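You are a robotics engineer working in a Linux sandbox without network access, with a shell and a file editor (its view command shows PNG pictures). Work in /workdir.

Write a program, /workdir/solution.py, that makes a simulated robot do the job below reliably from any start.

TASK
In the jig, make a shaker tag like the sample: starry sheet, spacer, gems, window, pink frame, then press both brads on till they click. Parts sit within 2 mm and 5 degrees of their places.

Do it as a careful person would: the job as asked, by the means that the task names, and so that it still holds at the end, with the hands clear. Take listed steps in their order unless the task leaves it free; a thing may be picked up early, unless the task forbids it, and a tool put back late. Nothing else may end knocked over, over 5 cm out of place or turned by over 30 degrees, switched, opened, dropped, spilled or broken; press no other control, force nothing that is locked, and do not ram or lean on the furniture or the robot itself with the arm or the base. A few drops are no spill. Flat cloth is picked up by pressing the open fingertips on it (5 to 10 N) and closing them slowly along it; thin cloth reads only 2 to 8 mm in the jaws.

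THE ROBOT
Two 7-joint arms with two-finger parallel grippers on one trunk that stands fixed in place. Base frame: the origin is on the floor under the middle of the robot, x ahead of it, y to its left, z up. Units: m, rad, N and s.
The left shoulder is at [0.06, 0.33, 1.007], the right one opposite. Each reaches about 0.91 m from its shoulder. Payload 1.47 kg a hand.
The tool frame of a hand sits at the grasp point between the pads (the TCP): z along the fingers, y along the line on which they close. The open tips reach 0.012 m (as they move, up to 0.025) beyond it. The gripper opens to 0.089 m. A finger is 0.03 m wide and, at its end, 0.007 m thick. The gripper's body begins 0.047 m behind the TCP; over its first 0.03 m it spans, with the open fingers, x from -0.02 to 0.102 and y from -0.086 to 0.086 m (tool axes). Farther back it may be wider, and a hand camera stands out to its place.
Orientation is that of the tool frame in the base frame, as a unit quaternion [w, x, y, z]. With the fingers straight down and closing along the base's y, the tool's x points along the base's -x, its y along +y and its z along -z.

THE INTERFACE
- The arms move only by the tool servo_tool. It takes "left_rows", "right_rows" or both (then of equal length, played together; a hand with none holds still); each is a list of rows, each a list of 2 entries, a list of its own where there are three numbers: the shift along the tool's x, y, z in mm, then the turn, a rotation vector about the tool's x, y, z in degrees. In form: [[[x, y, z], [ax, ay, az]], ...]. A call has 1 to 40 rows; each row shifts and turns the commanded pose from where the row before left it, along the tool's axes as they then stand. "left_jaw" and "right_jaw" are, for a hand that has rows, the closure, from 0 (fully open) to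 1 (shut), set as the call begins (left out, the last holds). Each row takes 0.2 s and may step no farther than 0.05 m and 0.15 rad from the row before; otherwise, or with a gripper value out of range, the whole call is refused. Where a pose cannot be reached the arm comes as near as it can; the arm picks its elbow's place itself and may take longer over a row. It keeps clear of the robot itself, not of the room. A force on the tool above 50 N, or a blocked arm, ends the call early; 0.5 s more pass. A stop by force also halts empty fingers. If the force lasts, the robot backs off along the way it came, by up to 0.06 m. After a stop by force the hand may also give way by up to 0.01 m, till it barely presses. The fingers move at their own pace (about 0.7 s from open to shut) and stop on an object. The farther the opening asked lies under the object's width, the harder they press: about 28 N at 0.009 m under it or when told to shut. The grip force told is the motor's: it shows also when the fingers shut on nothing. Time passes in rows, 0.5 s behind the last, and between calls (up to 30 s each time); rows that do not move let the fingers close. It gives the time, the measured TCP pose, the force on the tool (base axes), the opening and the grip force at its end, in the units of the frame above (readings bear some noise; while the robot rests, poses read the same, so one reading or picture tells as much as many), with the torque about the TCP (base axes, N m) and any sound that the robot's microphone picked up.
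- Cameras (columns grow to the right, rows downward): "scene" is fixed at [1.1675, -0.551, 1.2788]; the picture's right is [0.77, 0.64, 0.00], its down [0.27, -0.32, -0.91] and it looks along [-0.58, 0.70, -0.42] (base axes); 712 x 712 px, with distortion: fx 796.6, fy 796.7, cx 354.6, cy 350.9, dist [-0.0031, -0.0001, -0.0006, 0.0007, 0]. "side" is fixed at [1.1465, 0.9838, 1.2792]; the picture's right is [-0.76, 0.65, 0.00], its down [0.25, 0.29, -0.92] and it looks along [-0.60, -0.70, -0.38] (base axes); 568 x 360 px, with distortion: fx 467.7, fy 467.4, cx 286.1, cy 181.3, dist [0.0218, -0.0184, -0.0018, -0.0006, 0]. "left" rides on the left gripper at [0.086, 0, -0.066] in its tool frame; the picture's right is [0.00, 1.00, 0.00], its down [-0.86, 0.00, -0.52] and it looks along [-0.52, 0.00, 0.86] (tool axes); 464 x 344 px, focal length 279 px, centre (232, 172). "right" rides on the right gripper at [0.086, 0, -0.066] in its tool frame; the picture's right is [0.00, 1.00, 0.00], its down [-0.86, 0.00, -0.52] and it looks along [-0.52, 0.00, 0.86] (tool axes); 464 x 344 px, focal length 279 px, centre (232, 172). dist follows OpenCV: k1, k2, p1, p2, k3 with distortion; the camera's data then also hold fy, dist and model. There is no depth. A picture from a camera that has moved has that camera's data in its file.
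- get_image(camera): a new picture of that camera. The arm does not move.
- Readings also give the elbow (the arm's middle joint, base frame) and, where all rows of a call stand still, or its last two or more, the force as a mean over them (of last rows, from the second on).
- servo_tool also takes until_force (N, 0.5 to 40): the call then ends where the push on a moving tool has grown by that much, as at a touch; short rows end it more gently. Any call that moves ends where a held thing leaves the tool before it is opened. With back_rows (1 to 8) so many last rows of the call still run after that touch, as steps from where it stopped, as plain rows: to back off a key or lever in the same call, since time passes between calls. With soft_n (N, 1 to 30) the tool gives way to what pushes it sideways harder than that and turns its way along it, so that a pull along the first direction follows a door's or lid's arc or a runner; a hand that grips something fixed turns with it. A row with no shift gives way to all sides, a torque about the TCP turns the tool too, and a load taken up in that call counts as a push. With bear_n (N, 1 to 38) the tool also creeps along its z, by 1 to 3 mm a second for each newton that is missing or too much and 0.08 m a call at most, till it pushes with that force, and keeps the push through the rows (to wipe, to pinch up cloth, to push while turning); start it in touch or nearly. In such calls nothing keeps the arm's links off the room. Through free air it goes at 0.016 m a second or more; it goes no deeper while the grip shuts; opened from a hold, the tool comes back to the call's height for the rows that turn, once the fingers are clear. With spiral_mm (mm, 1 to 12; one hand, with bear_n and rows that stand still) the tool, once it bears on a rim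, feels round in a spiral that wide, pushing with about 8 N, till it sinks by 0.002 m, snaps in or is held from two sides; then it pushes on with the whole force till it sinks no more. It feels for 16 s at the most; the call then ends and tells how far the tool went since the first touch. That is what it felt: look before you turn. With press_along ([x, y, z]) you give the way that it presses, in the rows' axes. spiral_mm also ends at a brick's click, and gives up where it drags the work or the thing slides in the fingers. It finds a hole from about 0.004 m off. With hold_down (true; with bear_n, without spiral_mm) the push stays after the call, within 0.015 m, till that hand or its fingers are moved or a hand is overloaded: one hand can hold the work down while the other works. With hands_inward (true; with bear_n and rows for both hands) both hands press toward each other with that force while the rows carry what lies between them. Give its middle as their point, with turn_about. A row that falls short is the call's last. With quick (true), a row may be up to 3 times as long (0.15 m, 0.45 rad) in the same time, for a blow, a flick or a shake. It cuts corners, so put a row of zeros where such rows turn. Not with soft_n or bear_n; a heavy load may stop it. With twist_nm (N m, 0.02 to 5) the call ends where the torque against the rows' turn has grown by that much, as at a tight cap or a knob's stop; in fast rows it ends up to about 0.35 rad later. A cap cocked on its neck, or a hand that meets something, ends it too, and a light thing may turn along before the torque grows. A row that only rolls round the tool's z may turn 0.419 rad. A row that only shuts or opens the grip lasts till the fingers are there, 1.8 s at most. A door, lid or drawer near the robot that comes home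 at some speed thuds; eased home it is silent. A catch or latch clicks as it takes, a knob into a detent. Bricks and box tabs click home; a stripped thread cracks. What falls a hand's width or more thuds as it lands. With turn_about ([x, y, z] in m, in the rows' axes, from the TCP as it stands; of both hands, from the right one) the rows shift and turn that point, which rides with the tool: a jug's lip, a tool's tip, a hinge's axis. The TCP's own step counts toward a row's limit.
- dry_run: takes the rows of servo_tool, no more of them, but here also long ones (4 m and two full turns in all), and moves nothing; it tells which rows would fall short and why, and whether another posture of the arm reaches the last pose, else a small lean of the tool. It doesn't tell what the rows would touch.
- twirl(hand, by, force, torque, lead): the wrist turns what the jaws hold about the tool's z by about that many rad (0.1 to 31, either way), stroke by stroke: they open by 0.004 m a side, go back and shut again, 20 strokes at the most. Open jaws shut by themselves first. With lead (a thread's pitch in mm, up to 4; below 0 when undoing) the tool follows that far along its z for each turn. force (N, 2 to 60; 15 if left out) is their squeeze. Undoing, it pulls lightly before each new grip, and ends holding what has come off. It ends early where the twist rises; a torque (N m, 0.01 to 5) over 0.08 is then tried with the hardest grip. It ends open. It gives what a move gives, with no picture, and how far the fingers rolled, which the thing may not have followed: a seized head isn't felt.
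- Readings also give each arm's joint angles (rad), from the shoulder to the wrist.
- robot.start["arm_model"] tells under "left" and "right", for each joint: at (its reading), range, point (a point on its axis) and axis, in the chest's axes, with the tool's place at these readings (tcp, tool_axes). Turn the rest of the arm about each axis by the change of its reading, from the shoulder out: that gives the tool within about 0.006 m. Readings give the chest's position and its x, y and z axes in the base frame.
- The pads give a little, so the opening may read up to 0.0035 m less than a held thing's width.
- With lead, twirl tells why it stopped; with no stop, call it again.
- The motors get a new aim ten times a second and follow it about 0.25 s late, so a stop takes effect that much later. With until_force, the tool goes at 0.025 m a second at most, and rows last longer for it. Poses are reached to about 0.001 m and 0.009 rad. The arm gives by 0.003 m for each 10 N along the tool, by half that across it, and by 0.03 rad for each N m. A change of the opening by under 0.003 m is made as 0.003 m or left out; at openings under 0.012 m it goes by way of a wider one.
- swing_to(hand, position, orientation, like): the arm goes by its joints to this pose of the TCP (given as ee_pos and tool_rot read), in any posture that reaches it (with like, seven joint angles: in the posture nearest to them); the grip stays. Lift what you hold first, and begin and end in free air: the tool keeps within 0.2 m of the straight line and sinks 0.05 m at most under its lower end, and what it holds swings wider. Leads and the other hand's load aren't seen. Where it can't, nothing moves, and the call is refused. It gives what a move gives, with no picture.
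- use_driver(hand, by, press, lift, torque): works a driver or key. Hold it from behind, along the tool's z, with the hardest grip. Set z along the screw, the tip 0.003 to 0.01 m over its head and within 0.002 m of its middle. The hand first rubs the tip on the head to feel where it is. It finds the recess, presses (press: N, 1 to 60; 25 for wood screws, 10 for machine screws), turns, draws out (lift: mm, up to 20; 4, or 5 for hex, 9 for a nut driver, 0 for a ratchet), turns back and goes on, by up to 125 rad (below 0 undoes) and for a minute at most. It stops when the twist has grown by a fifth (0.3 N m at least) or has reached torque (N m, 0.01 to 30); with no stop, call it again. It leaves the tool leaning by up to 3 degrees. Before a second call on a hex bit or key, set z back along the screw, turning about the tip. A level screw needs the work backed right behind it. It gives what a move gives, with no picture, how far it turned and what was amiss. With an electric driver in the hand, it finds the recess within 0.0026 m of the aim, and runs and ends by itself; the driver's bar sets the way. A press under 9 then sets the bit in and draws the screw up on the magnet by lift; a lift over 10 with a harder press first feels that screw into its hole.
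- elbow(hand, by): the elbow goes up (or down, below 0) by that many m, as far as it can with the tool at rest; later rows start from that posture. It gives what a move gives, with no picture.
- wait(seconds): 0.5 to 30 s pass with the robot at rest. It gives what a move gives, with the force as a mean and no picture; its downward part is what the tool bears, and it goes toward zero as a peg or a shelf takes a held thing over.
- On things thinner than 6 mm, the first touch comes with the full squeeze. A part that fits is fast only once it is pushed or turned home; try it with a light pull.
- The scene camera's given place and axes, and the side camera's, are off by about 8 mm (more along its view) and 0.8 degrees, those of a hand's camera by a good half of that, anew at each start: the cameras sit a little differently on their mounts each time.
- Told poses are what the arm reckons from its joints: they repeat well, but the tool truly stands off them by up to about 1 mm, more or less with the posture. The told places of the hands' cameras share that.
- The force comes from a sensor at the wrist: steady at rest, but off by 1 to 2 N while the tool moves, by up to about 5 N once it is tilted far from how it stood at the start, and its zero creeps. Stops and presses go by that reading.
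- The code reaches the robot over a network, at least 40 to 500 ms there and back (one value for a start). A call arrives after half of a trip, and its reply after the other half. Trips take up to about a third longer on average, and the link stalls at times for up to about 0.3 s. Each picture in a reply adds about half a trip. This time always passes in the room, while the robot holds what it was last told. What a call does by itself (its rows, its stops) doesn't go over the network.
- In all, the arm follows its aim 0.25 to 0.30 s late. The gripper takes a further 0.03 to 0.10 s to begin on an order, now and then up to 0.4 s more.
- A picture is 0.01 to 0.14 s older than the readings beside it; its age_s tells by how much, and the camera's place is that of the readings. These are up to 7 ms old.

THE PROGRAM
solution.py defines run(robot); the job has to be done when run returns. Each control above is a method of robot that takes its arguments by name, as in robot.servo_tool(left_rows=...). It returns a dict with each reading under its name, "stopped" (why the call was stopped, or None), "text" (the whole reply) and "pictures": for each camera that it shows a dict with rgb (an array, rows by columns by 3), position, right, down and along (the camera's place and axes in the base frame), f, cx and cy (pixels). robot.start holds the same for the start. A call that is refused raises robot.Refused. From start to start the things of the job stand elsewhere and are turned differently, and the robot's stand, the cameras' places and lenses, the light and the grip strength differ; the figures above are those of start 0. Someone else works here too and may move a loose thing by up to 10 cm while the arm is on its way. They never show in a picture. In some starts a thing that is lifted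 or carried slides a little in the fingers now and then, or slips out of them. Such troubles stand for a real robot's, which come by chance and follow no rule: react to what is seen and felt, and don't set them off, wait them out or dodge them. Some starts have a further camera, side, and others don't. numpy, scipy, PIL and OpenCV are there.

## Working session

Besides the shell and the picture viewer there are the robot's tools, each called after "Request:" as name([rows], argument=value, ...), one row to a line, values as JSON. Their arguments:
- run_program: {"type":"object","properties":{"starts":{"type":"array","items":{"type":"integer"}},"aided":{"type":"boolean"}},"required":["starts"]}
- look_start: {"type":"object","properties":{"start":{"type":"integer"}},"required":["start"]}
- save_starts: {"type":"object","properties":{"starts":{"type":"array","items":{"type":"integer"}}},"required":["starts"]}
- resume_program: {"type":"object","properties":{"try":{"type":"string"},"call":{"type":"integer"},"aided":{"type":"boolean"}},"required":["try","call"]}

Start 0 reads:
time_s: 0.0
left_ee_pos: [0.3307, 0.6251, 1.0909]
left_tool_rot: [0.0, 0.0, 1.0, 0.0]
left_contact_force: [0.0, 0.0, 0.0]
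left_torque: [0.0, 0.0, 0.0]
left_opening: 0.089
left_grip_force: 0.0
left_joint angles: [-0.977, -0.264, 0.127, 1.957, 0.033, 1.447, 2.283]
left_elbow: [0.051, 0.305, 1.3029]
right_ee_pos: [0.4445, -0.1285, 1.0531]
right_tool_rot: [-0.001, -0.002, 1.0, -0.001]
right_contact_force: [0.0, 0.0, 0.0]
right_torque: [0.0, 0.0, 0.0]
right_opening: 0.089
right_grip_force: 0.1
right_joint angles: [0.822, -0.159, -0.312, 1.957, -0.051, 1.339, -2.618]
right_elbow: [0.074, -0.3389, 1.3042]
chest position: [0.0, 0.0001, 1.007]
chest axes: [[1.0, -0.0002, 0.0], [0.0002, 1.0, 0.0], [0.0, 0.0, 1.0]]
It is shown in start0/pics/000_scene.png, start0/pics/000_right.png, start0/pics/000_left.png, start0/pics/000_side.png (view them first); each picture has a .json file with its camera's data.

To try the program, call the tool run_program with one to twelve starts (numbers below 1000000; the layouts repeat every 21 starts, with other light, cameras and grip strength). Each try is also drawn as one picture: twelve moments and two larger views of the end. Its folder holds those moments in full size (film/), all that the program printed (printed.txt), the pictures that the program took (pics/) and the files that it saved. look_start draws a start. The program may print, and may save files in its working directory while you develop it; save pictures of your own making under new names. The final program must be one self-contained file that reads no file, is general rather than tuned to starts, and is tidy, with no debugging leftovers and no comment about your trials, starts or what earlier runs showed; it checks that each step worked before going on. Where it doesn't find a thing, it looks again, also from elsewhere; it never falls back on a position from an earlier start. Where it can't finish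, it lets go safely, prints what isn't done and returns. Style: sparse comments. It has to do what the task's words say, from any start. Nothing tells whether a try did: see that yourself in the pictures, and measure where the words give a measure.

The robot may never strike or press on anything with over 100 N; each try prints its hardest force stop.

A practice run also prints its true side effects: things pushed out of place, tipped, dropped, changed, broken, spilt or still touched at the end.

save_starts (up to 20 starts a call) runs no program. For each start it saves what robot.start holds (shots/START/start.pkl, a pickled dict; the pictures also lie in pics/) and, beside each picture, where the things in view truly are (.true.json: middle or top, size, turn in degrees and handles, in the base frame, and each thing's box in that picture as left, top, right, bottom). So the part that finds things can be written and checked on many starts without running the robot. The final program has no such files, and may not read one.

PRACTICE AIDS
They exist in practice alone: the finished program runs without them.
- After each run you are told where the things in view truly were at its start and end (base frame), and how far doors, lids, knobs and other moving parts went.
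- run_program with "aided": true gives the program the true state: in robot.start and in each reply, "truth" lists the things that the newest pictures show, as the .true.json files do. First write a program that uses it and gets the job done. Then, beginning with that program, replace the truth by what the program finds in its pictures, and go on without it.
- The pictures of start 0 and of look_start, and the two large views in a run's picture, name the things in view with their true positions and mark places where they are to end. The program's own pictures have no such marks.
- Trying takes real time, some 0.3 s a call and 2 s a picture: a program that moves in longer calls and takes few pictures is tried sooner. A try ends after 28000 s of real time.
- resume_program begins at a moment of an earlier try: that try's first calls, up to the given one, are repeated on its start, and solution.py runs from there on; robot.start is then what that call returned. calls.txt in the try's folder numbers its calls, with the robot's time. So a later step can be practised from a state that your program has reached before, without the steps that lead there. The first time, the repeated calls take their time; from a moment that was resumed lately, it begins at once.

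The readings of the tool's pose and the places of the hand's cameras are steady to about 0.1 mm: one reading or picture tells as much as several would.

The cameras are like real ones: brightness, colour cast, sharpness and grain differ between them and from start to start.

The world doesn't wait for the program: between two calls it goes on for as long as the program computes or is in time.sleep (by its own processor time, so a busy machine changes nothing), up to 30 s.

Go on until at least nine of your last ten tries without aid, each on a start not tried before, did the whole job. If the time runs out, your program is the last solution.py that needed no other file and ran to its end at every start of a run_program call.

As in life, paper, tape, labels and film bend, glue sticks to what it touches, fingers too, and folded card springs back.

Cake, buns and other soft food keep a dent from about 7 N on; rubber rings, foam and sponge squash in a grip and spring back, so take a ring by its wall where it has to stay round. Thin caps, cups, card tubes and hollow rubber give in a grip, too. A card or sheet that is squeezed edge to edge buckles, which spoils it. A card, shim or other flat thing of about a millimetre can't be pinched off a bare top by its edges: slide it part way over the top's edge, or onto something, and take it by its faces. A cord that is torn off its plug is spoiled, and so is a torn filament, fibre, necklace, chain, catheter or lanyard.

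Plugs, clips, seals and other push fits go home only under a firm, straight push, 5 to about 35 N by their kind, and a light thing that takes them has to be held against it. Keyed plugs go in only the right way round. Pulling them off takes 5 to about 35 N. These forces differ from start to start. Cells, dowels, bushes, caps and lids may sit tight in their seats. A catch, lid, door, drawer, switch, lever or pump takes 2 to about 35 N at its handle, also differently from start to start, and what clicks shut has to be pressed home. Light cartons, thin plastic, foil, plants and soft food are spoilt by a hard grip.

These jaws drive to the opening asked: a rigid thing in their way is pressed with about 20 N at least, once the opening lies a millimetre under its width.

```bash
cd /workdir; ls -laR . | head -50; cat start0/pics/*.json | head -200; nproc; free -g; python3 -V
```

```text
.:
total 16
drwxr-xr-x  4 agent agent 4096 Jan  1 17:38 .
drwxr-xr-x 22 root  root  4096 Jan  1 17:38 ..
drwxr-xr-x  2 agent agent 4096 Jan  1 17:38 pics
drwxr-xr-x  3 agent agent 4096 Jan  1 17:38 start0

./pics:
total 8
drwxr-xr-x 2 agent agent 4096 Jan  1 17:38 .
drwxr-xr-x 4 agent agent 4096 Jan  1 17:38 ..

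./start0:
total 12
drwxr-xr-x 3 agent agent 4096 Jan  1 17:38 .
drwxr-xr-x 4 agent agent 4096 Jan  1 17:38 ..
drwxr-xr-x 2 agent agent 4096 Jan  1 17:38 pics

./start0/pics:
total 1488
drwxr-xr-x 2 agent agent   4096 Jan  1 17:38 .
drwxr-xr-x 3 agent agent   4096 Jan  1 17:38 ..
-rw-r--r-- 1 agent agent    195 Jan  1  1970 000_left.json
-rw-r--r-- 1 agent agent 179777 Jan  1  1970 000_left.png
-rw-r--r-- 1 agent agent    193 Jan  1  1970 000_right.json
-rw-r--r-- 1 agent agent 227080 Jan  1  1970 000_right.png
-rw-r--r-- 1 agent agent    277 Jan  1  1970 000_scene.json
-rw-r--r-- 1 agent agent 789883 Jan  1  1970 000_scene.png
-rw-r--r-- 1 agent agent    278 Jan  1  1970 000_side.json
-rw-r--r-- 1 agent agent 295817 Jan  1  1970 000_side.png
{"position": [0.2454, 0.6247, 1.1575], "right": [0.0002, 1.0, 0.0005], "down": [0.8563, -0.0003, 0.5166], "along": [0.5166, 0.0003, -0.8562], "f": 279.3, "cx": 232.0, "cy": 172.0, "age_s": 0.026}{"position": [0.3588, -0.13, 1.1197], "right": [-0.0023, 1.0, -0.0014], "down": [0.8571, 0.0027, 0.5151], "along": [0.5151, -0.0, -0.8571], "f": 279.3, "cx": 232.0, "cy": 172.0, "age_s": 0.051}{"position": [1.1675, -0.551, 1.2788], "right": [0.7705, 0.6375, 0.0], "down": [0.2686, -0.3247, -0.9069], "along": [-0.5781, 0.6987, -0.4214], "f": 796.6, "cx": 354.6, "cy": 350.9, "fy": 796.7, "dist": [-0.0031, -0.0001, -0.0006, 0.0007, 0], "model": "radial", "age_s": 0.023}{"position": [1.1465, 0.9838, 1.2792], "right": [-0.7597, 0.6503, 0.0], "down": [0.2489, 0.2908, -0.9238], "along": [-0.6007, -0.7018, -0.3828], "f": 467.7, "cx": 286.1, "cy": 181.3, "fy": 467.4, "dist": [0.0218, -0.0184, -0.0018, -0.0006, 0], "model": "radial", "age_s": 0.032}2
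               total        used        free      shared  buff/cache   available
Mem:               3           0           3           0           0           3
Swap:              0           0           0
Python 3.13.15
```

View /workdir/start0/pics/000_scene.png

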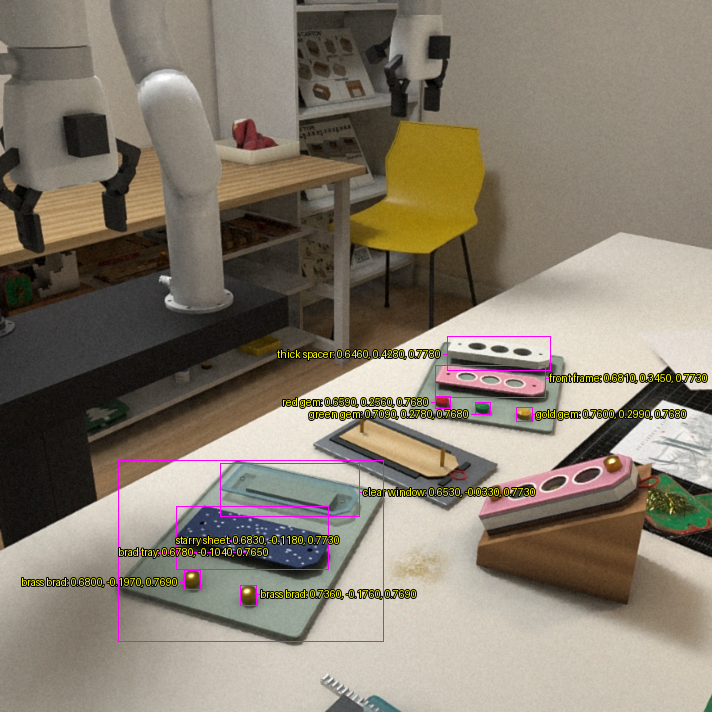

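View /workdir/start0/pics/000_right.png

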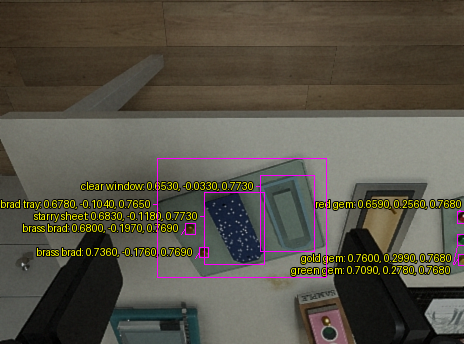

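View /workdir/start0/pics/000_left.png

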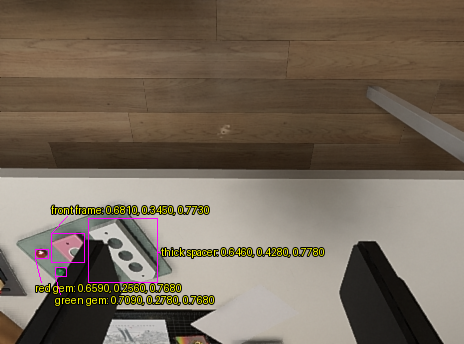

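View /workdir/start0/pics/000_side.png

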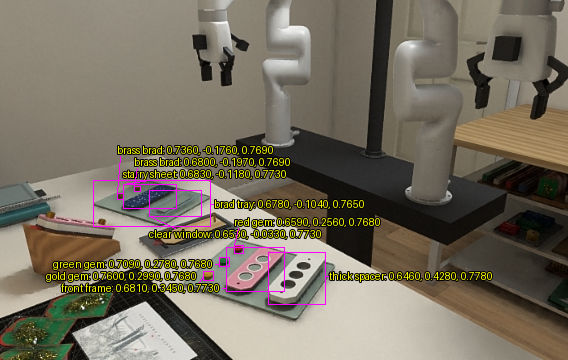

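Request:
save_starts(starts=[0,1,2,3,4,5,6,7,8,9,10,11,12,13,14,15,16,17,18,19])

```text
shots/0: start.pkl, pics/000_scene.true.json, pics/000_right.true.json, pics/000_left.true.json, pics/000_side.true.json
shots/1: start.pkl, pics/000_scene.true.json, pics/000_right.true.json, pics/000_left.true.json, pics/000_side.true.json
shots/2: start.pkl, pics/000_scene.true.json, pics/000_right.true.json, pics/000_left.true.json, pics/000_side.true.json
shots/3: start.pkl, pics/000_scene.true.json, pics/000_right.true.json, pics/000_left.true.json, pics/000_side.true.json
shots/4: start.pkl, pics/000_scene.true.json, pics/000_right.true.json, pics/000_left.true.json, pics/000_side.true.json
shots/5: start.pkl, pics/000_scene.true.json, pics/000_right.true.json, pics/000_left.true.json, pics/000_side.true.json
shots/6: start.pkl, pics/000_scene.true.json, pics/000_right.true.json, pics/000_left.true.json, pics/000_side.true.json
shots/7: start.pkl, pics/000_scene.true.json, pics/000_right.true.json, pics/000_left.true.json, pics/000_side.true.json
shots/8: start.pkl, pics/000_scene.true.json, pics/000_right.true.json, pics/000_left.true.json, pics/000_side.true.json
shots/9: start.pkl, pics/000_scene.true.json, pics/000_right.true.json, pics/000_left.true.json, pics/000_side.true.json
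shots/10: start.pkl, pics/000_scene.true.json, pics/000_right.true.json, pics/000_left.true.json, pics/000_side.true.json
shots/11: start.pkl, pics/000_scene.true.json, pics/000_right.true.json, pics/000_left.true.json, pics/000_side.true.json
shots/12: start.pkl, pics/000_scene.true.json, pics/000_right.true.json, pics/000_left.true.json, pics/000_side.true.json
shots/13: start.pkl, pics/000_scene.true.json, pics/000_right.true.json, pics/000_left.true.json, pics/000_side.true.json
shots/14: start.pkl, pics/000_scene.true.json, pics/000_right.true.json, pics/000_left.true.json, pics/000_side.true.json
shots/15: start.pkl, pics/000_scene.true.json, pics/000_right.true.json, pics/000_left.true.json, pics/000_side.true.json
shots/16: start.pkl, pics/000_scene.true.json, pics/000_right.true.json, pics/000_left.true.json, pics/000_side.true.json
shots/17: start.pkl, pics/000_scene.true.json, pics/000_right.true.json, pics/000_left.true.json, pics/000_side.true.json
shots/18: start.pkl, pics/000_scene.true.json, pics/000_right.true.json, pics/000_left.true.json, pics/000_side.true.json
shots/19: start.pkl, pics/000_scene.true.json, pics/000_right.true.json, pics/000_left.true.json, pics/000_side.true.json
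```

Request:
save_starts(starts=[20,21,22,23,24,25,26,27,28,29,30,31,32,33,34,35,36,37,38,39])

```text
shots/20: start.pkl, pics/000_scene.true.json, pics/000_right.true.json, pics/000_left.true.json, pics/000_side.true.json
shots/21: start.pkl, pics/000_scene.true.json, pics/000_right.true.json, pics/000_left.true.json, pics/000_side.true.json
shots/22: start.pkl, pics/000_scene.true.json, pics/000_right.true.json, pics/000_left.true.json, pics/000_side.true.json
shots/23: start.pkl, pics/000_scene.true.json, pics/000_right.true.json, pics/000_left.true.json, pics/000_side.true.json
shots/24: start.pkl, pics/000_scene.true.json, pics/000_right.true.json, pics/000_left.true.json, pics/000_side.true.json
shots/25: start.pkl, pics/000_scene.true.json, pics/000_right.true.json, pics/000_left.true.json, pics/000_side.true.json
shots/26: start.pkl, pics/000_scene.true.json, pics/000_right.true.json, pics/000_left.true.json, pics/000_side.true.json
shots/27: start.pkl, pics/000_scene.true.json, pics/000_right.true.json, pics/000_left.true.json, pics/000_side.true.json
shots/28: start.pkl, pics/000_scene.true.json, pics/000_right.true.json, pics/000_left.true.json, pics/000_side.true.json
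shots/29: start.pkl, pics/000_scene.true.json, pics/000_right.true.json, pics/000_left.true.json, pics/000_side.true.json
shots/30: start.pkl, pics/000_scene.true.json, pics/000_right.true.json, pics/000_left.true.json, pics/000_side.true.json
shots/31: start.pkl, pics/000_scene.true.json, pics/000_right.true.json, pics/000_left.true.json, pics/000_side.true.json
shots/32: start.pkl, pics/000_scene.true.json, pics/000_right.true.json, pics/000_left.true.json, pics/000_side.true.json
shots/33: start.pkl, pics/000_scene.true.json, pics/000_right.true.json, pics/000_left.true.json, pics/000_side.true.json
shots/34: start.pkl, pics/000_scene.true.json, pics/000_right.true.json, pics/000_left.true.json, pics/000_side.true.json
shots/35: start.pkl, pics/000_scene.true.json, pics/000_right.true.json, pics/000_left.true.json, pics/000_side.true.json
shots/36: start.pkl, pics/000_scene.true.json, pics/000_right.true.json, pics/000_left.true.json, pics/000_side.true.json
shots/37: start.pkl, pics/000_scene.true.json, pics/000_right.true.json, pics/000_left.true.json, pics/000_side.true.json
shots/38: start.pkl, pics/000_scene.true.json, pics/000_right.true.json, pics/000_left.true.json, pics/000_side.true.json
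shots/39: start.pkl, pics/000_scene.true.json, pics/000_right.true.json, pics/000_left.true.json, pics/000_side.true.json
```

```bash
cd /workdir; ls -R shots/0 shots/1; cat shots/0/pics/000_scene.true.json; python3 -c "
import pickle
s=pickle.load(open('shots/0/start.pkl','rb'))
for k,v in s.items():
    if k=='pictures':
        for c,p in v.items(): print(c,{a:(b if a!='rgb' else b.shape) for a,b in p.items()})
    else: print(k,repr(v))
"; pip list 2>/dev/null
```

```text
shots/0:
pics
start.pkl

shots/0/pics:
000_left.json
000_left.png
000_left.true.json
000_right.json
000_right.png
000_right.true.json
000_scene.json
000_scene.png
000_scene.true.json
000_side.json
000_side.png
000_side.true.json

shots/1:
pics
start.pkl

shots/1/pics:
000_left.json
000_left.png
000_left.true.json
000_right.json
000_right.png
000_right.true.json
000_scene.json
000_scene.png
000_scene.true.json
000_side.json
000_side.png
000_side.true.json
{"time_s": 0.0, "things": [{"name": "starry sheet", "centre": [0.683, -0.118, 0.773], "size": [0.056, 0.15, 0.002], "yaw": -70.0, "tilt": 0, "foot_top_z": [0.772, 0.774], "box": [176, 506, 328, 569]}, {"name": "thick spacer", "centre": [0.646, 0.428, 0.778], "size": [0.056, 0.15, 0.012], "yaw": -67.0, "tilt": 0, "foot_top_z": [0.772, 0.784], "box": [447, 336, 550, 370]}, {"name": "clear window", "centre": [0.653, -0.033, 0.773], "size": [0.056, 0.15, 0.002], "yaw": -70.0, "tilt": 0, "foot_top_z": [0.772, 0.774], "box": [220, 463, 359, 516]}, {"name": "front frame", "centre": [0.681, 0.345, 0.773], "size": [0.056, 0.15, 0.003], "yaw": -67.0, "tilt": 0, "foot_top_z": [0.772, 0.775], "box": [435, 365, 545, 397]}, {"name": "red gem", "centre": [0.659, 0.256, 0.768], "size": [0.02, 0.02, 0.011], "yaw": -67.0, "tilt": 0, "foot_top_z": [0.763, 0.774], "box":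 [435, 396, 450, 408]}, {"name": "gold gem", "centre": [0.76, 0.299, 0.768], "size": [0.02, 0.02, 0.011], "yaw": -67.0, "tilt": 0, "foot_top_z": [0.763, 0.774], "box": [516, 407, 532, 421]}, {"name": "green gem", "centre": [0.709, 0.278, 0.768], "size": [0.02, 0.02, 0.011], "yaw": -67.0, "tilt": 0, "foot_top_z": [0.763, 0.774], "box": [475, 402, 490, 414]}, {"name": "brass brad", "centre": [0.68, -0.197, 0.769], "size": [0.015, 0.015, 0.012], "yaw": -70.0, "tilt": 0, "foot_top_z": [0.763, 0.774], "box": [184, 570, 200, 589]}, {"name": "brass brad", "centre": [0.736, -0.176, 0.769], "size": [0.015, 0.015, 0.012], "yaw": -70.0, "tilt": 0, "foot_top_z": [0.763, 0.774], "box": [240, 585, 256, 605]}, {"name": "brad tray", "centre": [0.678, -0.104, 0.765], "size": [0.24, 0.19, 0.013], "yaw": -70.0, "tilt": 0, "foot_top_z": [0.759, 0.772], "box": [118, 460, 383, 641]}]}stopped None
text 'time_s: 0.0\nleft_ee_pos: [0.3307, 0.6251, 1.0909]\nleft_tool_rot: [0.0, 0.0, 1.0, 0.0]\nleft_contact_force: [0.0, 0.0, 0.0]\nleft_torque: [0.0, 0.0, 0.0]\nleft_opening: 0.089\nleft_grip_force: 0.0\nleft_joint angles: [-0.977, -0.264, 0.127, 1.957, 0.033, 1.447, 2.283]\nleft_elbow: [0.051, 0.305, 1.3029]\nright_ee_pos: [0.4445, -0.1285, 1.0531]\nright_tool_rot: [-0.001, -0.002, 1.0, -0.001]\nright_contact_force: [0.0, 0.0, 0.0]\nright_torque: [0.0, 0.0, 0.0]\nright_opening: 0.089\nright_grip_force: 0.1\nright_joint angles: [0.822, -0.159, -0.312, 1.957, -0.051, 1.339, -2.618]\nright_elbow: [0.074, -0.3389, 1.3042]\nchest position: [0.0, 0.0001, 1.007]\nchest axes: [[1.0, -0.0002, 0.0], [0.0002, 1.0, 0.0], [0.0, 0.0, 1.0]]'
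time_s 0.0
left_ee_pos [0.3307, 0.6251, 1.0909]
left_tool_rot [0.0, 0.0, 1.0, 0.0]
left_contact_force [0.0, 0.0, 0.0]
left_torque [0.0, 0.0, 0.0]
left_opening 0.089
left_grip_force 0.0
left_joint angles [-0.977, -0.264, 0.127, 1.957, 0.033, 1.447, 2.283]
left_elbow [0.051, 0.305, 1.3029]
right_ee_pos [0.4445, -0.1285, 1.0531]
right_tool_rot [-0.001, -0.002, 1.0, -0.001]
right_contact_force [0.0, 0.0, 0.0]
right_torque [0.0, 0.0, 0.0]
right_opening 0.089
right_grip_force 0.1
right_joint angles [0.822, -0.159, -0.312, 1.957, -0.051, 1.339, -2.618]
right_elbow [0.074, -0.3389, 1.3042]
chest position [0.0, 0.0001, 1.007]
chest axes [[1.0, -0.0002, 0.0], [0.0002, 1.0, 0.0], [0.0, 0.0, 1.0]]
scene {'position': array([ 1.1675, -0.551 ,  1.2788]), 'right': array([0.7705, 0.6375, 0.    ]), 'down': array([ 0.2686, -0.3247, -0.9069]), 'along': array([-0.5781,  0.6987, -0.4214]), 'f': 796.6, 'cx': 354.6, 'cy': 350.9, 'fy': 796.7, 'dist': array([-0.0031, -0.0001, -0.0006,  0.0007,  0.    ]), 'model': 'radial', 'age_s': 0.023, 'rgb': (712, 712, 3)}
right {'position': array([ 0.3588, -0.13  ,  1.1197]), 'right': array([-0.0023,  1.    , -0.0014]), 'down': array([0.8571, 0.0027, 0.5151]), 'along': array([ 0.5151, -0.    , -0.8571]), 'f': 279.3, 'cx': 232.0, 'cy': 172.0, 'age_s': 0.051, 'rgb': (344, 464, 3)}
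left {'position': array([0.2454, 0.6247, 1.1575]), 'right': array([2.e-04, 1.e+00, 5.e-04]), 'down': array([ 8.563e-01, -3.000e-04,  5.166e-01]), 'along': array([ 5.166e-01,  3.000e-04, -8.562e-01]), 'f': 279.3, 'cx': 232.0, 'cy': 172.0, 'age_s': 0.026, 'rgb': (344, 464, 3)}
side {'position': array([1.1465, 0.9838, 1.2792]), 'right': array([-0.7597,  0.6503,  0.    ]), 'down': array([ 0.2489,  0.2908, -0.9238]), 'along': array([-0.6007, -0.7018, -0.3828]), 'f': 467.7, 'cx': 286.1, 'cy': 181.3, 'fy': 467.4, 'dist': array([ 0.0218, -0.0184, -0.0018, -0.0006,  0.    ]), 'model': 'radial', 'age_s': 0.032, 'rgb': (360, 568, 3)}
arm_model {'left': {'at': [-0.97826, -0.26337, 0.12706, 1.95704, 0.03316, 1.44618, 2.28202], 'range': [[-3.05433, 3.05433], [-2.02458, 2.05949], [-3.05433, 3.05433], [-0.05236, 3.15905], [-3.05433, 3.05433], [-1.65806, 3.10669], [-3.05433, 3.05433]], 'point': [[0.06, 0.33, 0.0], [0.06, 0.33, 0.0], [0.0174, 0.2667, 0.2829], [0.051, 0.3047, 0.2965], [0.281, 0.5678, 0.3307], [0.281, 0.5678, 0.3307], [0.3306, 0.6254, 0.2337]], 'axis': [[0.0, 0.0, -1.0], [-0.8295, 0.5585, 0.0], [0.1454, 0.216, -0.9655], [-0.7545, 0.6555, 0.033], [-0.6476, -0.7517, 0.1245], [-0.7576, 0.6527, 0.0002], [0.0002, 0.0, 1.0]], 'slides': [False, False, False, False, False, False, False], 'tcp': [0.3306, 0.6254, 0.0839], 'tool_axes': [[-1.0, -0.0001, 0.0002], [-0.0001, 1.0, 0.0], [-0.0002, 0.0, -1.0]]}, 'right': {'at': [0.82257, -0.15952, -0.31241, 1.95721, -0.05061, 1.33937, -2.61869], 'range': [[-3.05433, 3.05433], [-2.02458, 2.05949], [-3.05433, 3.05433], [-0.05236, 3.15905], [-3.05433, 3.05433], [-1.65806, 3.10669], [-3.05433, 3.05433]], 'point': [[0.06, -0.33, 0.0], [0.06, -0.33, 0.0], [0.0283, -0.3641, 0.2893], [0.0737, -0.3389, 0.2972], [0.3794, -0.1661, 0.293], [0.3794, -0.1661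, 0.293], [0.4449, -0.1282, 0.1958]], 'axis': [[0.0, 0.0, 1.0], [-0.7329, 0.6803, 0.0], [-0.1081, -0.1164, 0.9873], [-0.491, 0.8698, 0.0488], [0.8414, 0.488, -0.2321], [-0.5018, 0.865, -0.0003], [-0.0023, -0.0017, -1.0]], 'slides': [False, False, False, False, False, False, False], 'tcp': [0.4446, -0.1284, 0.046], 'tool_axes': [[-1.0, -0.0028, 0.0023], [-0.0028, 1.0, -0.0017], [-0.0023, -0.0017, -1.0]]}}
```

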